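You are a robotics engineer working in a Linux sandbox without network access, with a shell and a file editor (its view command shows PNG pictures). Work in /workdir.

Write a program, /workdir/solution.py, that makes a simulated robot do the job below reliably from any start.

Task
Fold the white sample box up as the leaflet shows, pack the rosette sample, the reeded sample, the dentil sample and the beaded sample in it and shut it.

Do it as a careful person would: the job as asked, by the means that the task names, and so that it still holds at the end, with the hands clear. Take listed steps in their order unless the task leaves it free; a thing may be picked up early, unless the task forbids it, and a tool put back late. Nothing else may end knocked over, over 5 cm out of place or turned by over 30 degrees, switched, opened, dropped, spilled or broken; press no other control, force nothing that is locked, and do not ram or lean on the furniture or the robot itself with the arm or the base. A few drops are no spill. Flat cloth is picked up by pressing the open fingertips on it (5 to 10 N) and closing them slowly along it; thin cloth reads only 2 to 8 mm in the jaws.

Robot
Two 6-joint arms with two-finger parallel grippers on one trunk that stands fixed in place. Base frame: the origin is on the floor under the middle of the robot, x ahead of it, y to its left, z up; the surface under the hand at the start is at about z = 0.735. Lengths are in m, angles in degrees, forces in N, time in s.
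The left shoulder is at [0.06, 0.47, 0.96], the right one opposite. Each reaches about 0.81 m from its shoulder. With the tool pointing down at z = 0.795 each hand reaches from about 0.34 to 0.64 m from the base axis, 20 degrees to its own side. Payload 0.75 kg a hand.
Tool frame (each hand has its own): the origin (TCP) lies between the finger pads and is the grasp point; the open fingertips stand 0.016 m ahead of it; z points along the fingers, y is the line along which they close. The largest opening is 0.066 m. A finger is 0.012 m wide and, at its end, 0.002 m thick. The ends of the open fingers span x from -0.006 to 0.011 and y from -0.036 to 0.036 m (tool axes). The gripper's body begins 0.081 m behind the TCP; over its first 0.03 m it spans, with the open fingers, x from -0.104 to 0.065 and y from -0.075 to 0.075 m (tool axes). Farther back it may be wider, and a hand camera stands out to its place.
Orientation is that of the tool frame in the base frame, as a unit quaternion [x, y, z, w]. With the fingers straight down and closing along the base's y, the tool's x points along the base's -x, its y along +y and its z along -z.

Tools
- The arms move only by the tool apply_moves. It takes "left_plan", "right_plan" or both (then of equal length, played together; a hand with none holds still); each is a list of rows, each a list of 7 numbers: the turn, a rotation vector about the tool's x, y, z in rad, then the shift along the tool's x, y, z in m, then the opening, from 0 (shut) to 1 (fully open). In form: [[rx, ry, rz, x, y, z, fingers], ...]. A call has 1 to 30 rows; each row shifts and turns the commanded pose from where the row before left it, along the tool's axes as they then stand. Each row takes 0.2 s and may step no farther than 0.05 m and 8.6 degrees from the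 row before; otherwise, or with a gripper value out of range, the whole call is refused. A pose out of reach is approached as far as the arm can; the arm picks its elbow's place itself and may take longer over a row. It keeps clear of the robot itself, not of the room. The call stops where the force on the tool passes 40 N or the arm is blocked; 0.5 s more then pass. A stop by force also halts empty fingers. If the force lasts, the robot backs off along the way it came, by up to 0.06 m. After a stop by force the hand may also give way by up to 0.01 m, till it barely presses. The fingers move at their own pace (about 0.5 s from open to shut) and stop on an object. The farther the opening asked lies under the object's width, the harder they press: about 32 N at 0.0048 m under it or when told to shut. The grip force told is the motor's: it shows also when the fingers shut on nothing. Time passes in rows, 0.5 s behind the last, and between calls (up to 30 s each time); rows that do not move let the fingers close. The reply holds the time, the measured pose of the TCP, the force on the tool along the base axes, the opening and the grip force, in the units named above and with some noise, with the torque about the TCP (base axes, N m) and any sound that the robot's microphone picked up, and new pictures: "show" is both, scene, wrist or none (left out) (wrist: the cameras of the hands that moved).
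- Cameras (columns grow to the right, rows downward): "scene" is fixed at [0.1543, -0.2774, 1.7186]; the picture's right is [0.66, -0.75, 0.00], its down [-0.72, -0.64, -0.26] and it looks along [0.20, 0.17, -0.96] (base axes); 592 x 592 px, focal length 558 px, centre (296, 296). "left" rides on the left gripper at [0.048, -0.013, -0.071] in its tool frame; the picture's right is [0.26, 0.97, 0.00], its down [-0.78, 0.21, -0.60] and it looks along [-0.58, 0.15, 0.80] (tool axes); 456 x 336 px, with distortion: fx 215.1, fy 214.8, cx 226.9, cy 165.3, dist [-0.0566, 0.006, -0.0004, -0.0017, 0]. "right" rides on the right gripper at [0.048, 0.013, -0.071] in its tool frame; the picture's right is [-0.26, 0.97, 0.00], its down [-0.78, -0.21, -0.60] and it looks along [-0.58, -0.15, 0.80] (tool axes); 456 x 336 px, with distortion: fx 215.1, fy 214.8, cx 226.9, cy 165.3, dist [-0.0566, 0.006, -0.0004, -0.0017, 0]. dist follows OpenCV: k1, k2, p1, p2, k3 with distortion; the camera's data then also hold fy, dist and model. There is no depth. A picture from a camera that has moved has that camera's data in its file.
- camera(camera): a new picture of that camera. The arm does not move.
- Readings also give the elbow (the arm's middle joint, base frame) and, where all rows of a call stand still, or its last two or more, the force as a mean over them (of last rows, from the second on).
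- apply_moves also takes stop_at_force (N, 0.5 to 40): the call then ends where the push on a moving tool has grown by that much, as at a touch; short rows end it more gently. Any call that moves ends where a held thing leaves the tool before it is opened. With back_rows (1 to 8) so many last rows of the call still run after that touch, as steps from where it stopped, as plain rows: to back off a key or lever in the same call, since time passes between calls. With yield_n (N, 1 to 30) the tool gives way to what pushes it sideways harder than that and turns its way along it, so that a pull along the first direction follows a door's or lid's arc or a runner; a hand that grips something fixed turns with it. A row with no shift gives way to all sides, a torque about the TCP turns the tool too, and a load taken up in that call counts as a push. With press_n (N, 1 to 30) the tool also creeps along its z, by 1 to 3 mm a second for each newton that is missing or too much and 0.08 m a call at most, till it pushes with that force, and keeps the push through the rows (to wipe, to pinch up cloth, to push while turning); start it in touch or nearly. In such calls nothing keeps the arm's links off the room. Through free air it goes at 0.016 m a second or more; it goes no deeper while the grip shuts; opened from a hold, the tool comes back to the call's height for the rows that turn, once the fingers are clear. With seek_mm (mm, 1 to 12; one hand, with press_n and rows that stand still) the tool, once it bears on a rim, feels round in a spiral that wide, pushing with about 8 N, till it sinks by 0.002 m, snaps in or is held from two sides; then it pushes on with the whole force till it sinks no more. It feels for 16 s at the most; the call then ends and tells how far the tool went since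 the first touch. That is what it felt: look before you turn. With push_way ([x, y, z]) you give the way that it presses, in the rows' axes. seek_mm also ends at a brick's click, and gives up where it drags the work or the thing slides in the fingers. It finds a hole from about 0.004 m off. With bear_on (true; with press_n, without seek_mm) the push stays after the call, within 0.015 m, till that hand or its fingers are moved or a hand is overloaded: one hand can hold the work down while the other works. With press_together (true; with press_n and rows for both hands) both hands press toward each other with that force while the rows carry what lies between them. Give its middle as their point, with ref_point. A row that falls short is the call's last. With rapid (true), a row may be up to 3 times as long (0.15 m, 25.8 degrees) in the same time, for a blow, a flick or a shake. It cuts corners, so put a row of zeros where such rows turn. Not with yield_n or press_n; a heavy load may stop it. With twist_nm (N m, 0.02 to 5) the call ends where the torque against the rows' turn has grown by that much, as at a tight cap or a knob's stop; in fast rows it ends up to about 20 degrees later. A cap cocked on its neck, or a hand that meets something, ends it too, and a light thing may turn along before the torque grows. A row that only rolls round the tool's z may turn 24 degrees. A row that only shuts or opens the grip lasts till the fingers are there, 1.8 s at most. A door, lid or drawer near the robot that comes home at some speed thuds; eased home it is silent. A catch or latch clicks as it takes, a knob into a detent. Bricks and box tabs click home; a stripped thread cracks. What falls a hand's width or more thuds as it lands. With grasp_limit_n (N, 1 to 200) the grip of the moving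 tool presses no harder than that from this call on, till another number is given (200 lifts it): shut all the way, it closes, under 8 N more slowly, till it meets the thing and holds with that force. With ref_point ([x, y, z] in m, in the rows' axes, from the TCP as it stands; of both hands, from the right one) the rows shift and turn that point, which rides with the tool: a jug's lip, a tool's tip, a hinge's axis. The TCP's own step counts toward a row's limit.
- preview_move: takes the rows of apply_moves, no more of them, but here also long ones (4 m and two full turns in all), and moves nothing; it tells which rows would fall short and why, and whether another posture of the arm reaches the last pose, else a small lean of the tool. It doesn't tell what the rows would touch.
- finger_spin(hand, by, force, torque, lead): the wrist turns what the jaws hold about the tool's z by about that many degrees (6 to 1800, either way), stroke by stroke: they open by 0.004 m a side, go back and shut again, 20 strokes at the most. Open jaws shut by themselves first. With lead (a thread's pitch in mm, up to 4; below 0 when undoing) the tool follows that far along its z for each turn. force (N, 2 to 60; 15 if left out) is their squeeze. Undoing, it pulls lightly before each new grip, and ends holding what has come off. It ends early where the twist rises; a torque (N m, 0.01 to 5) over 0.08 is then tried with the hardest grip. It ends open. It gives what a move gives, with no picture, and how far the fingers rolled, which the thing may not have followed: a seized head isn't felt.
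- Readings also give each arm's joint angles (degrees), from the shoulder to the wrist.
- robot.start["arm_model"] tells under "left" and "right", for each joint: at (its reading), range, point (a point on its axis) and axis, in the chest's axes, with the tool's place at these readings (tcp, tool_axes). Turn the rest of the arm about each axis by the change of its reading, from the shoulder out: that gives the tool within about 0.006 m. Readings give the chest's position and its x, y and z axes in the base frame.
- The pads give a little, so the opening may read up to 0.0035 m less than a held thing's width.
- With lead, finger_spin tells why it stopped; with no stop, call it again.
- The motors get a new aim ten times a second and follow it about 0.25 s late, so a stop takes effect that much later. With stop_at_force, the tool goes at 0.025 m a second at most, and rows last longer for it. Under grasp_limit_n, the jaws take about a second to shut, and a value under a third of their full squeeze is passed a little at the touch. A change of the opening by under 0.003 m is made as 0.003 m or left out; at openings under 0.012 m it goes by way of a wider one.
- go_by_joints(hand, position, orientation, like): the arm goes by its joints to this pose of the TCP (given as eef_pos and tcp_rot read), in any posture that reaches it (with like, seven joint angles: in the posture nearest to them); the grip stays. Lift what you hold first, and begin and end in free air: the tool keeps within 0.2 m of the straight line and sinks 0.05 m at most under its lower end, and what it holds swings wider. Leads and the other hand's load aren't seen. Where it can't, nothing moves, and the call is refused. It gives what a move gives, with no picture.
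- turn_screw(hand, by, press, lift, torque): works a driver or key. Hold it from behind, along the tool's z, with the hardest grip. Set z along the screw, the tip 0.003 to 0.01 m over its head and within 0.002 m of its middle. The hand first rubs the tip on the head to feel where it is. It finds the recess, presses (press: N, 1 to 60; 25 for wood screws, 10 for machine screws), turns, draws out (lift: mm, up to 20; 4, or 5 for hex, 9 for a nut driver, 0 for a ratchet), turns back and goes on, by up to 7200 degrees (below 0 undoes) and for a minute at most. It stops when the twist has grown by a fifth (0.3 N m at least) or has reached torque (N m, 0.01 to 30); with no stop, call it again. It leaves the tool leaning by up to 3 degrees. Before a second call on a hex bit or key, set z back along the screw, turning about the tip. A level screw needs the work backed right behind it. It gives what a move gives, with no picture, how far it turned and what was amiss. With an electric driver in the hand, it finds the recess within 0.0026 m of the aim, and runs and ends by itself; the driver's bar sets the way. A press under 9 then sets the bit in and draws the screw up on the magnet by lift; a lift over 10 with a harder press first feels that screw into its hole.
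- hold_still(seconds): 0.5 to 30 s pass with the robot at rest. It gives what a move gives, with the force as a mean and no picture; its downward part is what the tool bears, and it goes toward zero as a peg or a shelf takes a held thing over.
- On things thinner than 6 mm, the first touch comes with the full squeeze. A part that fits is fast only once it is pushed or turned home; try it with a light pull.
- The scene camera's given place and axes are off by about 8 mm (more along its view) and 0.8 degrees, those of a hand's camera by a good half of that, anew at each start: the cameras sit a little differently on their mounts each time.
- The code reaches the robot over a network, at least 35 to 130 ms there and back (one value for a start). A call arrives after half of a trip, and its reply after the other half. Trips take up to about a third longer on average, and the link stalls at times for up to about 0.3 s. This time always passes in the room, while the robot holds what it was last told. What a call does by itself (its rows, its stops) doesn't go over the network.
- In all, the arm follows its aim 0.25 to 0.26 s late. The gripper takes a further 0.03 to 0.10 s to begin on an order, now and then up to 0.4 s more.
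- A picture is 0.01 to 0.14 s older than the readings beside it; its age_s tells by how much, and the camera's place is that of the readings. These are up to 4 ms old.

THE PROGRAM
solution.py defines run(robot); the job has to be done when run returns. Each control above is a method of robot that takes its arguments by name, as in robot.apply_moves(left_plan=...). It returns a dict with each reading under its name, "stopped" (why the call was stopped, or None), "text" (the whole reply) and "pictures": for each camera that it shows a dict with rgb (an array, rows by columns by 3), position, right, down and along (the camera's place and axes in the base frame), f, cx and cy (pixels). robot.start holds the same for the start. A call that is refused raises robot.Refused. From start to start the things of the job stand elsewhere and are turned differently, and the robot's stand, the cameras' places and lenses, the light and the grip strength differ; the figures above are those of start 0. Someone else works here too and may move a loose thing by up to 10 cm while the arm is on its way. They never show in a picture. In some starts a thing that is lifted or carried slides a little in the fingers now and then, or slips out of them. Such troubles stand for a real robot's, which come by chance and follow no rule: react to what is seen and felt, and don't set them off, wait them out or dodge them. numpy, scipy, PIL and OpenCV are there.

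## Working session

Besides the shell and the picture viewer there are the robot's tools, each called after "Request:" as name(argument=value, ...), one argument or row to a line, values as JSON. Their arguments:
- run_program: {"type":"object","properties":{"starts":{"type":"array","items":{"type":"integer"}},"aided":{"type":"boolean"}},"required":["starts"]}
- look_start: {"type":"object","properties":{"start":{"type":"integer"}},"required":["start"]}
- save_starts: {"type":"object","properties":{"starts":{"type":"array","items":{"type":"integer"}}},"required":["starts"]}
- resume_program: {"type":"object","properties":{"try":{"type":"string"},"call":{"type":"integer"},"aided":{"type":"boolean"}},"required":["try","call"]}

Start 0 reads:
time_s: 0.0
left_eef_pos: [0.288, -0.0298, 0.9403]
left_tcp_rot: [0.001, 1.0, 0.008, -0.003]
left_contact_force: [-0.3, -0.3, -0.6]
left_ft_torque: [-0.07, -0.01, -0.01]
left_opening: 0.066
left_finger_force: 0.1
left_joint angles: [65.5, 44.5, 0.0, 44.1, 0.0, 92.4, 65.4]
left_elbow: [0.1648, 0.24, 1.1321]
right_eef_pos: [0.2866, -0.3959, 1.0739]
right_tcp_rot: [-0.001, 1.0, -0.001, -0.003]
right_contact_force: [0.3, 0.2, 0.6]
right_ft_torque: [-0.03, -0.04, -0.01]
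right_opening: 0.066
right_finger_force: 0.0
right_joint angles: [18.0, -22.5, 0.0, 109.9, 0.1, 93.0, 17.9]
right_elbow: [0.003, -0.489, 1.2599]
chest position: [0.0001, -0.0001, 0.96]
chest axes: [[1.0, 0.0, 0.0], [0.0, 1.0, 0.0], [0.0, 0.0, 1.0]]
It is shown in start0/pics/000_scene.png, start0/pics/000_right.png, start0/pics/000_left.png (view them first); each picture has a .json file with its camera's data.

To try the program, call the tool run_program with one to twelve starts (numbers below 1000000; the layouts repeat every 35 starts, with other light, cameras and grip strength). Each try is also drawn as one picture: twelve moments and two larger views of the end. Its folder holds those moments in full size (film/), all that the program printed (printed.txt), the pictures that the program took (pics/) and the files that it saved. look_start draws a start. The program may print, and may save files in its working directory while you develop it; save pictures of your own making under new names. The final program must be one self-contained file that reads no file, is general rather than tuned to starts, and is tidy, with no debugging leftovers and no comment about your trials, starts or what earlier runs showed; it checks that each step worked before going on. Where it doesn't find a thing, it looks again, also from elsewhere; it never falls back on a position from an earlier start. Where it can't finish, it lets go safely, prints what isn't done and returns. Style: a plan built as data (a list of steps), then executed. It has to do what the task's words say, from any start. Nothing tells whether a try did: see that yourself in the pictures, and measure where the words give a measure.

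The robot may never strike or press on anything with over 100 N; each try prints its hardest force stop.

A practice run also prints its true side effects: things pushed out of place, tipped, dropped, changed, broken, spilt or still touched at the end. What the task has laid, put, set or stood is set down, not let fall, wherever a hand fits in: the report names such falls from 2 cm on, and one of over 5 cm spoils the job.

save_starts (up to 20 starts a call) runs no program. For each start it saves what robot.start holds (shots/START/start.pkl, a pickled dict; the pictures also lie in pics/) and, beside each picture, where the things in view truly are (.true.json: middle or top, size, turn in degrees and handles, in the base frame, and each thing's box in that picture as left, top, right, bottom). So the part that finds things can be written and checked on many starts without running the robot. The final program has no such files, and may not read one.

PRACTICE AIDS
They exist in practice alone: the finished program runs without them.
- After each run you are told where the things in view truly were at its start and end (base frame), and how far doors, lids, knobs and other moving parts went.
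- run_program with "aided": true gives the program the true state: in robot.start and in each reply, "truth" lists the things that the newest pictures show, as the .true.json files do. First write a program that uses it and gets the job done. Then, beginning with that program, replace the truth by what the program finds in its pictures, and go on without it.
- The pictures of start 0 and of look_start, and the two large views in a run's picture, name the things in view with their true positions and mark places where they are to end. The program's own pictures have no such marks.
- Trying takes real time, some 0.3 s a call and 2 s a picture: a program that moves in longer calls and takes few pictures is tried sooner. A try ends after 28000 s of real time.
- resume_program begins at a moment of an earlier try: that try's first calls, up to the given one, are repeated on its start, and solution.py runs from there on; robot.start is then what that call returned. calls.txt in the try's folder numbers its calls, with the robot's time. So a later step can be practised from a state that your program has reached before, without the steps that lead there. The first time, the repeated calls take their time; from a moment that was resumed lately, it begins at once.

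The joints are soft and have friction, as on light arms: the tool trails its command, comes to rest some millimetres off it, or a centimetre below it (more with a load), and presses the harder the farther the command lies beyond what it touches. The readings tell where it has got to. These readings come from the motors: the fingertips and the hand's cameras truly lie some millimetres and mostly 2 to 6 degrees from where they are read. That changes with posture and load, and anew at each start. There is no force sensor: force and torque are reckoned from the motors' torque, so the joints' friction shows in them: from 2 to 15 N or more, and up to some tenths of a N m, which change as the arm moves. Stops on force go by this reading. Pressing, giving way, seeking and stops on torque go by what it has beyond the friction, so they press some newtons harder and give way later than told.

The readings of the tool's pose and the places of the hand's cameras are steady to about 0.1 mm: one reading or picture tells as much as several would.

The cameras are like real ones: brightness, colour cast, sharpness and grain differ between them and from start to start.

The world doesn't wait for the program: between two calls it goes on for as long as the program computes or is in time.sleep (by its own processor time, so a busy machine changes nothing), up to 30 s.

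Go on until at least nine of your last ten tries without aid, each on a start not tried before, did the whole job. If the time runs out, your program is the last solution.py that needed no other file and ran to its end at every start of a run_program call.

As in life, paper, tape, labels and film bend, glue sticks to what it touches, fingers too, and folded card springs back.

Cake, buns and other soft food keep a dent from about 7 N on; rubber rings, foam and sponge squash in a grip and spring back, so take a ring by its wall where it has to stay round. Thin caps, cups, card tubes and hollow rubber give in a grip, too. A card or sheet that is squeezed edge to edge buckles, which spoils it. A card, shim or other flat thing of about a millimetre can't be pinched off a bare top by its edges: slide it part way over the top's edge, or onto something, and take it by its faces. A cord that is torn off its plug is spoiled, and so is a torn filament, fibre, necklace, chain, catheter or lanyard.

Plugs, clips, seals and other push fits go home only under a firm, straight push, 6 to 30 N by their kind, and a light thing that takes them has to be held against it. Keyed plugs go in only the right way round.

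```bash
cd /workdir; ls -laR . | head -50; cat start0/pics/*.json; nproc; free -g; python3 -V; pip list 2>/dev/null
```

```text
.:
total 16
drwxr-xr-x  4 agent agent 4096 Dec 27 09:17 .
drwxr-xr-x 22 root  root  4096 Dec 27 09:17 ..
drwxr-xr-x  2 agent agent 4096 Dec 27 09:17 pics
drwxr-xr-x  3 agent agent 4096 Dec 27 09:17 start0

./pics:
total 8
drwxr-xr-x 2 agent agent 4096 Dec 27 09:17 .
drwxr-xr-x 4 agent agent 4096 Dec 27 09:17 ..

./start0:
total 12
drwxr-xr-x 3 agent agent 4096 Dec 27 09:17 .
drwxr-xr-x 4 agent agent 4096 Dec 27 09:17 ..
drwxr-xr-x 2 agent agent 4096 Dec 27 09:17 pics

./start0/pics:
total 996
drwxr-xr-x 2 agent agent   4096 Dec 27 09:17 .
drwxr-xr-x 3 agent agent   4096 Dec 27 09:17 ..
-rw-r--r-- 1 agent agent    275 Jan  1  1970 000_left.json
-rw-r--r-- 1 agent agent 238592 Jan  1  1970 000_left.png
-rw-r--r-- 1 agent agent    278 Jan  1  1970 000_right.json
-rw-r--r-- 1 agent agent 223369 Jan  1  1970 000_right.png
-rw-r--r-- 1 agent agent    198 Jan  1  1970 000_scene.json
-rw-r--r-- 1 agent agent 531287 Jan  1  1970 000_scene.png
{"position": [0.2397, -0.044, 1.0113], "right": [-0.2544, 0.967, 0.0155], "down": [0.7789, 0.1954, 0.596], "along": [0.5733, 0.1637, -0.8029], "f": 215.1, "cx": 226.9, "cy": 165.3, "fy": 214.8, "dist": [-0.0566, 0.006, -0.0004, -0.0017, 0], "model": "radial", "age_s": 0.039}{"position": [0.2391, -0.3832, 1.1451], "right": [0.2548, 0.967, -0.0027], "down": [0.7796, -0.2037, 0.5923], "along": [0.5722, -0.153, -0.8058], "f": 215.1, "cx": 226.9, "cy": 165.3, "fy": 214.8, "dist": [-0.0566, 0.006, -0.0004, -0.0017, 0], "model": "radial", "age_s": 0.023}{"position": [0.1543, -0.2774, 1.7186], "right": [0.6627, -0.7489, 0.0], "down": [-0.7223, -0.6391, -0.2641], "along": [0.1978, 0.175, -0.9645], "f": 557.9, "cx": 296.0, "cy":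 296.0, "age_s": 0.026}2
               total        used        free      shared  buff/cache   available
Mem:               3           0           3           0           0           3
Swap:              0           0           0
Python 3.13.15
```

View /workdir/start0/pics/000_scene.png

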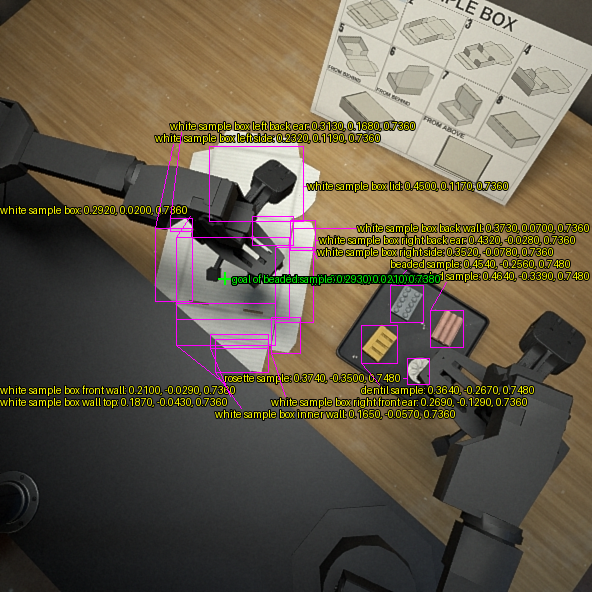

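View /workdir/start0/pics/000_left.png

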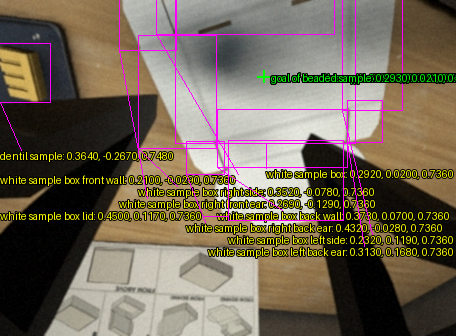

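View /workdir/start0/pics/000_right.png

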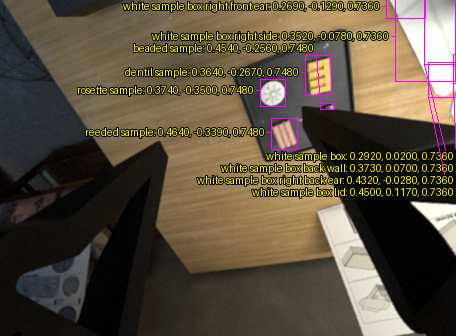

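Request:
save_starts(
  starts=[0,1,2,3,4,5,6,7,8,9,10,11,12,13,14,15,16,17,18,19],
)

```text
shots/0: start.pkl, pics/000_scene.true.json, pics/000_right.true.json, pics/000_left.true.json
shots/1: start.pkl, pics/000_scene.true.json, pics/000_right.true.json, pics/000_left.true.json
shots/2: start.pkl, pics/000_scene.true.json, pics/000_right.true.json, pics/000_left.true.json
shots/3: start.pkl, pics/000_scene.true.json, pics/000_right.true.json, pics/000_left.true.json
shots/4: start.pkl, pics/000_scene.true.json, pics/000_right.true.json, pics/000_left.true.json
shots/5: start.pkl, pics/000_scene.true.json, pics/000_right.true.json, pics/000_left.true.json
shots/6: start.pkl, pics/000_scene.true.json, pics/000_right.true.json, pics/000_left.true.json
shots/7: start.pkl, pics/000_scene.true.json, pics/000_right.true.json, pics/000_left.true.json
shots/8: start.pkl, pics/000_scene.true.json, pics/000_right.true.json, pics/000_left.true.json
shots/9: start.pkl, pics/000_scene.true.json, pics/000_right.true.json, pics/000_left.true.json
shots/10: start.pkl, pics/000_scene.true.json, pics/000_right.true.json, pics/000_left.true.json
shots/11: start.pkl, pics/000_scene.true.json, pics/000_right.true.json, pics/000_left.true.json
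shots/12: start.pkl, pics/000_scene.true.json, pics/000_right.true.json, pics/000_left.true.json
shots/13: start.pkl, pics/000_scene.true.json, pics/000_right.true.json, pics/000_left.true.json
shots/14: start.pkl, pics/000_scene.true.json, pics/000_right.true.json, pics/000_left.true.json
shots/15: start.pkl, pics/000_scene.true.json, pics/000_right.true.json, pics/000_left.true.json
shots/16: start.pkl, pics/000_scene.true.json, pics/000_right.true.json, pics/000_left.true.json
shots/17: start.pkl, pics/000_scene.true.json, pics/000_right.true.json, pics/000_left.true.json
shots/18: start.pkl, pics/000_scene.true.json, pics/000_right.true.json, pics/000_left.true.json
shots/19: start.pkl, pics/000_scene.true.json, pics/000_right.true.json, pics/000_left.true.json
```

Request:
save_starts(
  starts=[20,21,22,23,24,25,26,27,28,29,30,31,32,33,34],
)

```text
shots/20: start.pkl, pics/000_scene.true.json, pics/000_right.true.json, pics/000_left.true.json
shots/21: start.pkl, pics/000_scene.true.json, pics/000_right.true.json, pics/000_left.true.json
shots/22: start.pkl, pics/000_scene.true.json, pics/000_right.true.json, pics/000_left.true.json
shots/23: start.pkl, pics/000_scene.true.json, pics/000_right.true.json, pics/000_left.true.json
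shots/24: start.pkl, pics/000_scene.true.json, pics/000_right.true.json, pics/000_left.true.json
shots/25: start.pkl, pics/000_scene.true.json, pics/000_right.true.json, pics/000_left.true.json
shots/26: start.pkl, pics/000_scene.true.json, pics/000_right.true.json, pics/000_left.true.json
shots/27: start.pkl, pics/000_scene.true.json, pics/000_right.true.json, pics/000_left.true.json
shots/28: start.pkl, pics/000_scene.true.json, pics/000_right.true.json, pics/000_left.true.json
shots/29: start.pkl, pics/000_scene.true.json, pics/000_right.true.json, pics/000_left.true.json
shots/30: start.pkl, pics/000_scene.true.json, pics/000_right.true.json, pics/000_left.true.json
shots/31: start.pkl, pics/000_scene.true.json, pics/000_right.true.json, pics/000_left.true.json
shots/32: start.pkl, pics/000_scene.true.json, pics/000_right.true.json, pics/000_left.true.json
shots/33: start.pkl, pics/000_scene.true.json, pics/000_right.true.json, pics/000_left.true.json
shots/34: start.pkl, pics/000_scene.true.json, pics/000_right.true.json, pics/000_left.true.json
```

```bash
cd /workdir; ls shots/0 shots/0/pics; cat shots/0/pics/000_scene.true.json; python3 -c "
import pickle
s=pickle.load(open('shots/0/start.pkl','rb'))
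for k,v in s.items():
    if k=='pictures':
        for c,p in v.items(): print(c,{a:(b if a!='rgb' else b.shape) for a,b in p.items()})
    else: print(k,':',v)
"; python3 -c "import cv2,scipy,numpy,PIL;print(cv2.__version__,scipy.__version__,numpy.__version__,PIL.__version__)"; python3 -c "import matplotlib"; python3 -c "import mujoco"; which gcc g++
```

```text
shots/0:
pics
start.pkl

shots/0/pics:
000_left.json
000_left.png
000_left.true.json
000_right.json
000_right.png
000_right.true.json
000_scene.json
000_scene.png
000_scene.true.json
{"time_s": 0.0, "things": [{"name": "white sample box", "centre": [0.292, 0.02, 0.736], "size": [0.183, 0.143, 0.003], "yaw": -59.0, "tilt": 0, "foot_top_z": [0.735, 0.738], "box": [176, 237, 289, 319]}, {"name": "rosette sample", "centre": [0.374, -0.35, 0.748], "size": [0.044, 0.044, 0.017], "yaw": 7.0, "tilt": 0, "foot_top_z": [0.739, 0.756], "box": [407, 358, 429, 384]}, {"name": "white sample box inside", "top": [0.293, 0.021, 0.738], "size": [0.156, 0.106], "yaw": -59.0}, {"name": "reeded sample", "centre": [0.464, -0.339, 0.748], "size": [0.056, 0.036, 0.018], "yaw": 11.0, "tilt": 0, "foot_top_z": [0.739, 0.757], "box": [430, 310, 463, 347]}, {"name": "dentil sample", "centre": [0.364, -0.267, 0.748], "size": [0.056, 0.036, 0.018], "yaw": 2.0, "tilt": 0, "foot_top_z": [0.739, 0.757], "box": [361, 325, 397, 363]}, {"name": "beaded sample", "centre": [0.454, -0.256, 0.748], "size": [0.056, 0.036, 0.018], "yaw": 10.0, "tilt": 0, "foot_top_z": [0.739, 0.757], "box": [390, 285, 423, 322]}, {"name": "white sample box front wall", "centre": [0.21, -0.029, 0.736], "moves": "turns", "axis": [-0.52, 0.85, 0.0], "pivot": [0.231, -0.017, 0.736], "now": -0.0, "shut_open": [90.0, 0.0], "box": [176, 303, 275, 345]}, {"name": "white sample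 box right side", "centre": [0.352, -0.078, 0.736], "moves": "turns", "axis": [-0.85, -0.52, 0.0], "pivot": [0.339, -0.058, 0.736], "now": 0.0, "shut_open": [90.0, 0.0], "box": [275, 247, 313, 322]}, {"name": "white sample box right front ear", "centre": [0.269, -0.129, 0.736], "handles": [[0.247, -0.137, 0.736]], "moves": "turns", "axis": [-0.52, 0.85, 0.0], "pivot": [0.294, -0.114, 0.736], "now": -0.0, "shut_open": [90.0, 0.0], "box": [271, 317, 300, 353]}, {"name": "white sample box wall top", "centre": [0.187, -0.043, 0.736], "moves": "turns", "axis": [-0.52, 0.85, 0.0], "pivot": [0.19, -0.041, 0.736], "now": -0.0, "shut_open": [90.0, 0.0], "box": [210, 334, 268, 348]}, {"name": "white sample box inner wall", "centre": [0.165, -0.057, 0.736], "handles": [[0.152, -0.065, 0.736]], "moves": "turns", "axis": [-0.52, 0.85, 0.0], "pivot": [0.185, -0.045, 0.736], "now": 0.0, "shut_open": [90.0, 0.0], "box": [215, 339, 268, 372]}, {"name": "white sample box back wall", "centre": [0.373, 0.07, 0.736], "moves": "turns", "axis": [0.52, -0.85, 0.0], "pivot": [0.353, 0.058, 0.736], "now": -0.0, "shut_open": [90.0, 0.0], "box": [252, 216, 293, 245]}, {"name": "white sample box right back ear", "centre": [0.432, -0.028, 0.736], "handles": [[0.447, -0.014, 0.736]], "moves": "turns", "axis": [0.52, -0.85, 0.0], "pivot": [0.41, -0.043, 0.736], "now": 0.0, "shut_open": [90.0, 0.0], "box": [290, 220, 315, 250]}, {"name": "white sample box left side", "centre": [0.232, 0.119, 0.736], "moves": "turns", "axis": [0.85, 0.52, 0.0], "pivot": [0.244, 0.098, 0.736], "now": 0.0, "shut_open": [90.0, 0.0], "box": [155, 228, 192, 301]}, {"name": "white sample box left back ear", "centre": [0.313, 0.168, 0.736], "handles": [[0.335, 0.17, 0.736]], "moves": "turns", "axis": [0.52, -0.85, 0.0], "pivot":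 [0.29, 0.155, 0.736], "now": 0.0, "shut_open": [90.0, 0.0], "box": [170, 218, 192, 231]}, {"name": "white sample box lid", "centre": [0.45, 0.117, 0.736], "moves": "turns", "axis": [0.52, -0.85, 0.0], "pivot": [0.393, 0.082, 0.736], "now": 0.0, "shut_open": [90.0, 0.0], "box": [209, 146, 303, 221]}]}stopped : None
text : time_s: 0.0
left_eef_pos: [0.288, -0.0298, 0.9403]
left_tcp_rot: [0.001, 1.0, 0.008, -0.003]
left_contact_force: [-0.3, -0.3, -0.6]
left_ft_torque: [-0.07, -0.01, -0.01]
left_opening: 0.066
left_finger_force: 0.1
left_joint angles: [65.5, 44.5, 0.0, 44.1, 0.0, 92.4, 65.4]
left_elbow: [0.1648, 0.24, 1.1321]
right_eef_pos: [0.2866, -0.3959, 1.0739]
right_tcp_rot: [-0.001, 1.0, -0.001, -0.003]
right_contact_force: [0.3, 0.2, 0.6]
right_ft_torque: [-0.03, -0.04, -0.01]
right_opening: 0.066
right_finger_force: 0.0
right_joint angles: [18.0, -22.5, 0.0, 109.9, 0.1, 93.0, 17.9]
right_elbow: [0.003, -0.489, 1.2599]
chest position: [0.0001, -0.0001, 0.96]
chest axes: [[1.0, 0.0, 0.0], [0.0, 1.0, 0.0], [0.0, 0.0, 1.0]]
time_s : 0.0
left_eef_pos : [0.288, -0.0298, 0.9403]
left_tcp_rot : [0.001, 1.0, 0.008, -0.003]
left_contact_force : [-0.3, -0.3, -0.6]
left_ft_torque : [-0.07, -0.01, -0.01]
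left_opening : 0.066
left_finger_force : 0.1
left_joint angles : [65.5, 44.5, 0.0, 44.1, 0.0, 92.4, 65.4]
left_elbow : [0.1648, 0.24, 1.1321]
right_eef_pos : [0.2866, -0.3959, 1.0739]
right_tcp_rot : [-0.001, 1.0, -0.001, -0.003]
right_contact_force : [0.3, 0.2, 0.6]
right_ft_torque : [-0.03, -0.04, -0.01]
right_opening : 0.066
right_finger_force : 0.0
right_joint angles : [18.0, -22.5, 0.0, 109.9, 0.1, 93.0, 17.9]
right_elbow : [0.003, -0.489, 1.2599]
chest position : [0.0001, -0.0001, 0.96]
chest axes : [[1.0, 0.0, 0.0], [0.0, 1.0, 0.0], [0.0, 0.0, 1.0]]
scene {'position': array([ 0.1543, -0.2774,  1.7186]), 'right': array([ 0.6627, -0.7489,  0.    ]), 'down': array([-0.7223, -0.6391, -0.2641]), 'along': array([ 0.1978,  0.175 , -0.9645]), 'f': 557.9, 'cx': 296.0, 'cy': 296.0, 'age_s': 0.026, 'rgb': (592, 592, 3)}
right {'position': array([ 0.2391, -0.3832,  1.1451]), 'right': array([ 0.2548,  0.967 , -0.0027]), 'down': array([ 0.7796, -0.2037,  0.5923]), 'along': array([ 0.5722, -0.153 , -0.8058]), 'f': 215.1, 'cx': 226.9, 'cy': 165.3, 'fy': 214.8, 'dist': array([-0.0566,  0.006 , -0.0004, -0.0017,  0.    ]), 'model': 'radial', 'age_s': 0.023, 'rgb': (336, 456, 3)}
left {'position': array([ 0.2397, -0.044 ,  1.0113]), 'right': array([-0.2544,  0.967 ,  0.0155]), 'down': array([0.7789, 0.1954, 0.596 ]), 'along': array([ 0.5733,  0.1637, -0.8029]), 'f': 215.1, 'cx': 226.9, 'cy': 165.3, 'fy': 214.8, 'dist': array([-0.0566,  0.006 , -0.0004, -0.0017,  0.    ]), 'model': 'radial', 'age_s': 0.039, 'rgb': (336, 456, 3)}
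arm_model : {'left': {'at': [65.51, 44.46, 0.0, 44.11, 0.0, 92.38, 65.38], 'range': [[-175.0, 175.0], [-104.0, 70.0], [0.0, 0.0], [2.0, 178.0], [-175.0, 175.0], [-105.0, 126.0], [-175.0, 175.0]], 'point': [[0.06, 0.47, -0.0481], [0.06, 0.47, 0.0], [0.06, 0.47, 0.0], [0.1647, 0.2401, 0.1724], [0.2476, 0.0581, 0.1774], [0.289, -0.0328, 0.1799], [0.2883, -0.0313, 0.0751]], 'axis': [[0.0, 0.0, -1.0], [0.9101, 0.4145, 0.0], [0.0, 0.0, 0.0], [0.9101, 0.4145, 0.0], [-0.4143, 0.9098, -0.0249], [0.9101, 0.4145, 0.0], [0.0069, -0.0151, 0.9999]], 'slides': [False, False, False, False, False, False, False], 'tcp': [0.2877, -0.0298, -0.0198], 'tool_axes': [[-1.0, 0.0016, 0.0061], [0.0017, 0.9999, 0.0151], [-0.0061, 0.0151, -0.9999]]}, 'right': {'at': [18.03, -22.51, 0.0, 109.92, 0.08, 93.05, 17.92], 'range': [[-175.0, 175.0], [-104.0, 70.0], [0.0, 0.0], [2.0, 178.0], [-175.0, 175.0], [-105.0, 126.0], [-175.0, 175.0]], 'point': [[0.06, -0.47, -0.048], [0.06, -0.47, 0.0], [0.06, -0.47, 0.0], [0.0031, -0.4885, 0.2999], [0.1931, -0.4267, 0.309], [0.2881, -0.3957, 0.3135], [0.2873, -0.3959, 0.2088]], 'axis': [[0.0, 0.0, 1.0], [-0.3096, 0.9509, 0.0], [0.0, 0.0, 0.0], [-0.3096, 0.9509, 0.0], [0.9499, 0.3092, 0.0452], [-0.3096, 0.9509, 0.0014], [-0.0081, -0.0011, -1.0]], 'slides': [False, False, False, False, False, False, False], 'tcp': [0.2866, -0.396, 0.1138], 'tool_axes': [[-1.0, -0.0013, 0.0073], [-0.0013, 1.0, -0.0011], [-0.0073, -0.0011, -1.0]]}}
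4.12.0 1.16.1 2.3.5 12.3.0Traceback (most recent call last):
  File "<string>", line 1, in <module>
    import matplotlib
ModuleNotFoundError: No module named 'matplotlib'
which: no gcc in (/usr/local/sbin:/usr/local/bin:/usr/sbin:/usr/bin:/sbin:/bin)
which: no g++ in (/usr/local/sbin:/usr/local/bin:/usr/sbin:/usr/bin:/sbin:/bin)
```

```bash
cd /workdir; mkdir -p v; cat > mont.py <<'E'
import pickle,numpy as np,cv2,sys
ims=[]
for i in range(35):
    s=pickle.load(open(f'shots/{i}/start.pkl','rb'))
    im=s['pictures']['scene']['rgb'].copy()
    cv2.putText(im,str(i),(10,30),0,1,(255,0,0),2)
    ims.append(im)
for k in range(0,35,6):
    g=ims[k:k+6]
    while len(g)<6:g.append(np.zeros_like(ims[0]))
    m=np.vstack([np.hstack(g[:3]),np.hstack(g[3:])])
    cv2.imwrite(f'v/m{k}.png',m[...,::-1])
E
python3 mont.py
python3 - <<'E'
import json,pickle
for i in range(35):
    t=json.load(open(f'/workdir/shots/{i}/pics/000_scene.true.json'))['things']
    s=pickle.load(open(f'/workdir/shots/{i}/start.pkl','rb'))
    d={x['name']:x for x in t}
    b=d.get('white sample box')
    print(i,b and (b['centre'],b['size'],b['yaw']),[ (n[:3],x['centre'][:2],x['yaw']) for n,x in d.items() if n.endswith('sample')], s['pictures']['scene']['position'], s['left_eef_pos'],s['right_eef_pos'])
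E
```

```text
0 ([0.292, 0.02, 0.736], [0.183, 0.143, 0.003], -59.0) [('ros', [0.374, -0.35], 7.0), ('ree', [0.464, -0.339], 11.0), ('den', [0.364, -0.267], 2.0), ('bea', [0.454, -0.256], 10.0)] [ 0.1543 -0.2774  1.7186] [0.288, -0.0298, 0.9403] [0.2866, -0.3959, 1.0739]
1 ([0.336, 0.112, 0.736], [0.183, 0.143, 0.003], -79.0) [('ros', [0.376, -0.198], -57.0), ('ree', [0.425, -0.273], -53.0), ('den', [0.446, -0.152], -62.0), ('bea', [0.496, -0.228], -54.0)] [ 0.2033 -1.0477  1.5441] [0.3466, 0.0717, 1.0065] [0.3789, -0.3239, 1.0341]
2 ([0.396, 0.16, 0.736], [0.183, 0.143, 0.003], -19.0) [('ros', [0.36, -0.268], 69.0), ('ree', [0.392, -0.183], 73.0), ('den', [0.282, -0.238], 64.0), ('bea', [0.314, -0.154], 72.0)] [-0.02    0.6994  1.4525] [0.4063, 0.0961, 0.9641] [0.3449, -0.2372, 1.028]
3 ([0.451, 0.098, 0.736], [0.183, 0.143, 0.003], -20.0) [('ros', [0.545, -0.28], 115.0), ('ree', [0.507, -0.199], 119.0), ('den', [0.469, -0.316], 110.0), ('bea', [0.431, -0.234], 118.0)] [0.375  0.5904 1.5628] [0.3496, 0.0558, 0.9832] [0.3763, -0.2616, 1.0461]
4 ([0.317, 0.262, 0.736], [0.183, 0.143, 0.003], -116.0) [('ros', [0.31, -0.029], -121.0), ('ree', [0.264, -0.107], -117.0), ('den', [0.382, -0.072], -126.0), ('bea', [0.337, -0.149], -118.0)] [ 0.2732 -0.6197  1.4307] [0.3155, 0.1616, 1.0662] [0.3433, -0.0854, 1.0176]
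5 ([0.247, 0.18, 0.736], [0.183, 0.143, 0.003], -103.0) [('ros', [0.379, -0.161], 140.0), ('ree', [0.31, -0.104], 144.0), ('den', [0.325, -0.226], 135.0), ('bea', [0.256, -0.168], 143.0)] [0.2968 0.6611 1.5442] [0.3296, 0.1303, 0.9904] [0.3711, -0.1929, 0.997]
6 ([0.287, 0.162, 0.736], [0.183, 0.143, 0.003], -77.0) [('ros', [0.429, -0.117], 168.0), ('ree', [0.341, -0.098], 172.0), ('den', [0.411, -0.199], 163.0), ('bea', [0.324, -0.18], 171.0)] [ 0.5073 -0.9898  1.6138] [0.3282, 0.133, 1.0227] [0.3291, -0.1316, 1.0184]
7 ([0.383, 0.249, 0.736], [0.183, 0.143, 0.003], -41.0) [('ros', [0.296, -0.243], -1.0), ('ree', [0.386, -0.244], 3.0), ('den', [0.297, -0.159], -6.0), ('bea', [0.387, -0.16], 2.0)] [0.3549 0.7408 1.5524] [0.3255, 0.1389, 0.9915] [0.3238, -0.1436, 1.0407]
8 ([0.413, 0.265, 0.736], [0.183, 0.143, 0.003], -42.0) [('ros', [0.42, -0.067], -111.0), ('ree', [0.388, -0.151], -107.0), ('den', [0.498, -0.097], -116.0), ('bea', [0.466, -0.181], -108.0)] [0.2254 0.767  1.4877] [0.2753, 0.0918, 1.059] [0.3698, -0.1957, 1.0155]
9 ([0.328, 0.186, 0.736], [0.183, 0.143, 0.003], -109.0) [('ros', [0.285, -0.105], -49.0), ('ree', [0.344, -0.173], -45.0), ('den', [0.349, -0.05], -54.0), ('bea', [0.408, -0.118], -46.0)] [0.3388 0.7298 1.4504] [0.3721, 0.1907, 1.0007] [0.3299, -0.1281, 1.0103]
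10 ([0.387, 0.155, 0.736], [0.183, 0.143, 0.003], -64.0) [('ros', [0.393, -0.247], 70.0), ('ree', [0.424, -0.163], 74.0), ('den', [0.314, -0.218], 65.0), ('bea', [0.345, -0.134], 73.0)] [0.3118 0.6155 1.5335] [0.3393, 0.0995, 1.0122] [0.3642, -0.2056, 0.9873]
11 ([0.332, 0.145, 0.736], [0.183, 0.143, 0.003], -68.0) [('ros', [0.407, -0.173], 168.0), ('ree', [0.32, -0.154], 172.0), ('den', [0.39, -0.255], 163.0), ('bea', [0.302, -0.236], 171.0)] [0.0793 0.6979 1.4071] [0.3458, 0.0745, 0.9878] [0.3926, -0.2527, 1.0572]
12 ([0.343, 0.053, 0.736], [0.183, 0.143, 0.003], -99.0) [('ros', [0.308, -0.267], -66.0), ('ree', [0.344, -0.349], -62.0), ('den', [0.384, -0.233], -71.0), ('bea', [0.421, -0.315], -63.0)] [0.1558 0.6234 1.3669] [0.2877, -0.0293, 0.9406] [0.3131, -0.3461, 0.9777]
13 ([0.331, 0.17, 0.736], [0.183, 0.143, 0.003], -38.0) [('ros', [0.326, -0.229], -47.0), ('ree', [0.387, -0.294], -43.0), ('den', [0.387, -0.171], -52.0), ('bea', [0.449, -0.237], -44.0)] [ 0.0554 -0.2964  1.6193] [0.338, 0.1046, 0.9737] [0.4111, -0.2989, 1.063]
14 ([0.454, 0.181, 0.736], [0.183, 0.143, 0.003], 14.0) [('ros', [0.535, -0.224], 63.0), ('ree', [0.575, -0.143], 67.0), ('den', [0.46, -0.186], 58.0), ('bea', [0.5, -0.106], 66.0)] [0.07   0.6968 1.4316] [0.2789, 0.0801, 1.0496] [0.3679, -0.1988, 1.0391]
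15 ([0.338, 0.189, 0.736], [0.183, 0.143, 0.003], -75.0) [('ros', [0.402, -0.065], -105.0), ('ree', [0.379, -0.152], -101.0), ('den', [0.484, -0.087], -110.0), ('bea', [0.46, -0.174], -102.0)] [0.1141 0.6419 1.4871] [0.3733, 0.187, 0.9839] [0.3179, -0.1566, 1.0721]
16 ([0.478, 0.208, 0.736], [0.183, 0.143, 0.003], 13.0) [('ros', [0.49, -0.117], 171.0), ('ree', [0.401, -0.103], 175.0), ('den', [0.477, -0.2], 166.0), ('bea', [0.388, -0.186], 174.0)] [-0.0917 -0.3167  1.4968] [0.3334, 0.1194, 1.0132] [0.3128, -0.166, 1.0527]
17 ([0.36, 0.097, 0.736], [0.183, 0.143, 0.003], -13.0) [('ros', [0.345, -0.247], -51.0), ('ree', [0.402, -0.317], -47.0), ('den', [0.41, -0.194], -56.0), ('bea', [0.467, -0.263], -48.0)] [-0.5797 -1.4418  2.08  ] [0.3471, 0.0697, 0.9694] [0.3967, -0.3358, 0.9767]
18 ([0.38, 0.211, 0.736], [0.183, 0.143, 0.003], -8.0) [('ros', [0.391, -0.24], 124.0), ('ree', [0.341, -0.166], 128.0), ('den', [0.322, -0.287], 119.0), ('bea', [0.271, -0.213], 127.0)] [-0.0745 -0.41    1.5047] [0.2863, 0.0489, 1.0575] [0.4544, -0.3229, 1.0262]
19 ([0.472, 0.16, 0.736], [0.183, 0.143, 0.003], -28.0) [('ros', [0.402, -0.208], -114.0), ('ree', [0.365, -0.29], -110.0), ('den', [0.478, -0.243], -119.0), ('bea', [0.441, -0.325], -111.0)] [ 0.4558 -0.7299  1.4777] [0.3483, 0.0613, 0.9858] [0.3578, -0.216, 1.0465]
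20 ([0.365, 0.241, 0.736], [0.183, 0.143, 0.003], 144.0) [('ros', [0.395, -0.203], 13.0), ('ree', [0.483, -0.182], 17.0), ('den', [0.376, -0.121], 8.0), ('bea', [0.464, -0.101], 16.0)] [-0.0319 -0.1971  1.5536] [0.3731, 0.1889, 0.9999] [0.3384, -0.1044, 0.9875]
21 ([0.319, 0.192, 0.736], [0.183, 0.143, 0.003], -100.0) [('ros', [0.353, -0.097], -58.0), ('ree', [0.401, -0.173], -54.0), ('den', [0.424, -0.052], -63.0), ('bea', [0.472, -0.128], -55.0)] [0.138  0.6357 1.4622] [0.3277, 0.1336, 0.987] [0.335, -0.1148, 1.0248]
22 ([0.294, 0.191, 0.736], [0.183, 0.143, 0.003], -96.0) [('ros', [0.34, -0.202], -3.0), ('ree', [0.43, -0.207], 1.0), ('den', [0.344, -0.118], -8.0), ('bea', [0.434, -0.123], 0.0)] [ 0.3172 -0.5187  1.5152] [0.3266, 0.1383, 1.0149] [0.4224, -0.2403, 0.9776]
23 ([0.369, 0.241, 0.736], [0.183, 0.143, 0.003], -46.0) [('ros', [0.41, -0.187], 103.0), ('ree', [0.389, -0.099], 107.0), ('den', [0.328, -0.206], 98.0), ('bea', [0.307, -0.119], 106.0)] [0.2079 0.7337 1.5161] [0.3618, 0.2103, 1.0409] [0.3377, -0.1055, 1.0478]
24 ([0.372, 0.086, 0.736], [0.183, 0.143, 0.003], -26.0) [('ros', [0.297, -0.297], -24.0), ('ree', [0.379, -0.334], -20.0), ('den', [0.331, -0.22], -29.0), ('bea', [0.413, -0.257], -21.0)] [ 0.5593 -0.8351  1.3769] [0.3488, 0.0586, 0.9775] [0.3788, -0.3125, 1.0376]
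25 ([0.368, 0.043, 0.736], [0.183, 0.143, 0.003], -11.0) [('ros', [0.357, -0.321], 11.0), ('ree', [0.446, -0.304], 15.0), ('den', [0.342, -0.238], 6.0), ('bea', [0.43, -0.221], 14.0)] [ 0.3614 -1.0214  1.5652] [0.3521, 0.0374, 1.0145] [0.4251, -0.329, 1.0011]
26 ([0.322, 0.071, 0.736], [0.183, 0.143, 0.003], -53.0) [('ros', [0.362, -0.261], -55.0), ('ree', [0.414, -0.335], -51.0), ('den', [0.431, -0.213], -60.0), ('bea', [0.482, -0.287], -52.0)] [-0.0229  0.4644  1.4889] [0.3537, -0.0036, 0.9906] [0.3237, -0.3535, 1.0464]
27 ([0.302, 0.226, 0.736], [0.183, 0.143, 0.003], -88.0) [('ros', [0.404, -0.022], -135.0), ('ree', [0.34, -0.086], -131.0), ('den', [0.463, -0.082], -140.0), ('bea', [0.4, -0.145], -132.0)] [-0.1047 -0.4172  1.8705] [0.3629, 0.2087, 0.9967] [0.2855, -0.0493, 1.0652]
28 ([0.432, 0.167, 0.736], [0.183, 0.143, 0.003], -9.0) [('ros', [0.441, -0.24], 92.0), ('ree', [0.439, -0.15], 96.0), ('den', [0.357, -0.242], 87.0), ('bea', [0.355, -0.152], 95.0)] [-0.0762 -0.5086  1.8456] [0.3317, 0.1238, 0.9811] [0.3232, -0.1443, 1.0166]
29 ([0.362, 0.154, 0.736], [0.183, 0.143, 0.003], -126.0) [('ros', [0.508, -0.191], -172.0), ('ree', [0.419, -0.203], -168.0), ('den', [0.519, -0.274], -177.0), ('bea', [0.43, -0.286], -169.0)] [-0.0793 -0.4147  1.56  ] [0.2828, 0.0636, 1.0513] [0.4333, -0.3868, 0.9911]
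30 ([0.333, 0.149, 0.736], [0.183, 0.143, 0.003], -10.0) [('ros', [0.388, -0.24], 152.0), ('ree', [0.308, -0.198], 156.0), ('den', [0.348, -0.314], 147.0), ('bea', [0.269, -0.272], 155.0)] [ 0.3019 -0.5693  1.6164] [0.2882, 0.0345, 1.0474] [0.4183, -0.2591, 1.0073]
31 ([0.35, 0.092, 0.736], [0.183, 0.143, 0.003], -70.0) [('ros', [0.351, -0.181], -60.0), ('ree', [0.396, -0.259], -56.0), ('den', [0.424, -0.139], -65.0), ('bea', [0.469, -0.217], -57.0)] [-0.548  -1.2359  2.2428] [0.3398, 0.0992, 1.0013] [0.3548, -0.2218, 1.0553]
32 ([0.395, 0.126, 0.736], [0.183, 0.143, 0.003], -11.0) [('ros', [0.457, -0.249], 97.0), ('ree', [0.445, -0.16], 101.0), ('den', [0.373, -0.26], 92.0), ('bea', [0.362, -0.171], 100.0)] [ 0.2955 -1.2951  1.7954] [0.3531, 0.0252, 0.9834] [0.4217, -0.3036, 0.9654]
33 ([0.358, 0.204, 0.736], [0.183, 0.143, 0.003], -53.0) [('ros', [0.344, -0.195], 72.0), ('ree', [0.372, -0.109], 76.0), ('den', [0.264, -0.169], 67.0), ('bea', [0.292, -0.083], 75.0)] [-0.1521 -0.3978  1.8929] [0.3194, 0.1536, 1.0474] [0.2679, -0.1128, 1.0707]
34 ([0.356, 0.064, 0.736], [0.183, 0.143, 0.003], -63.0) [('ros', [0.442, -0.221], -91.0), ('ree', [0.44, -0.311], -87.0), ('den', [0.526, -0.224], -96.0), ('bea', [0.524, -0.314], -88.0)] [0.5611 0.4894 1.6231] [0.2872, 0.0448, 1.0628] [0.4019, -0.3867, 1.0294]
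```

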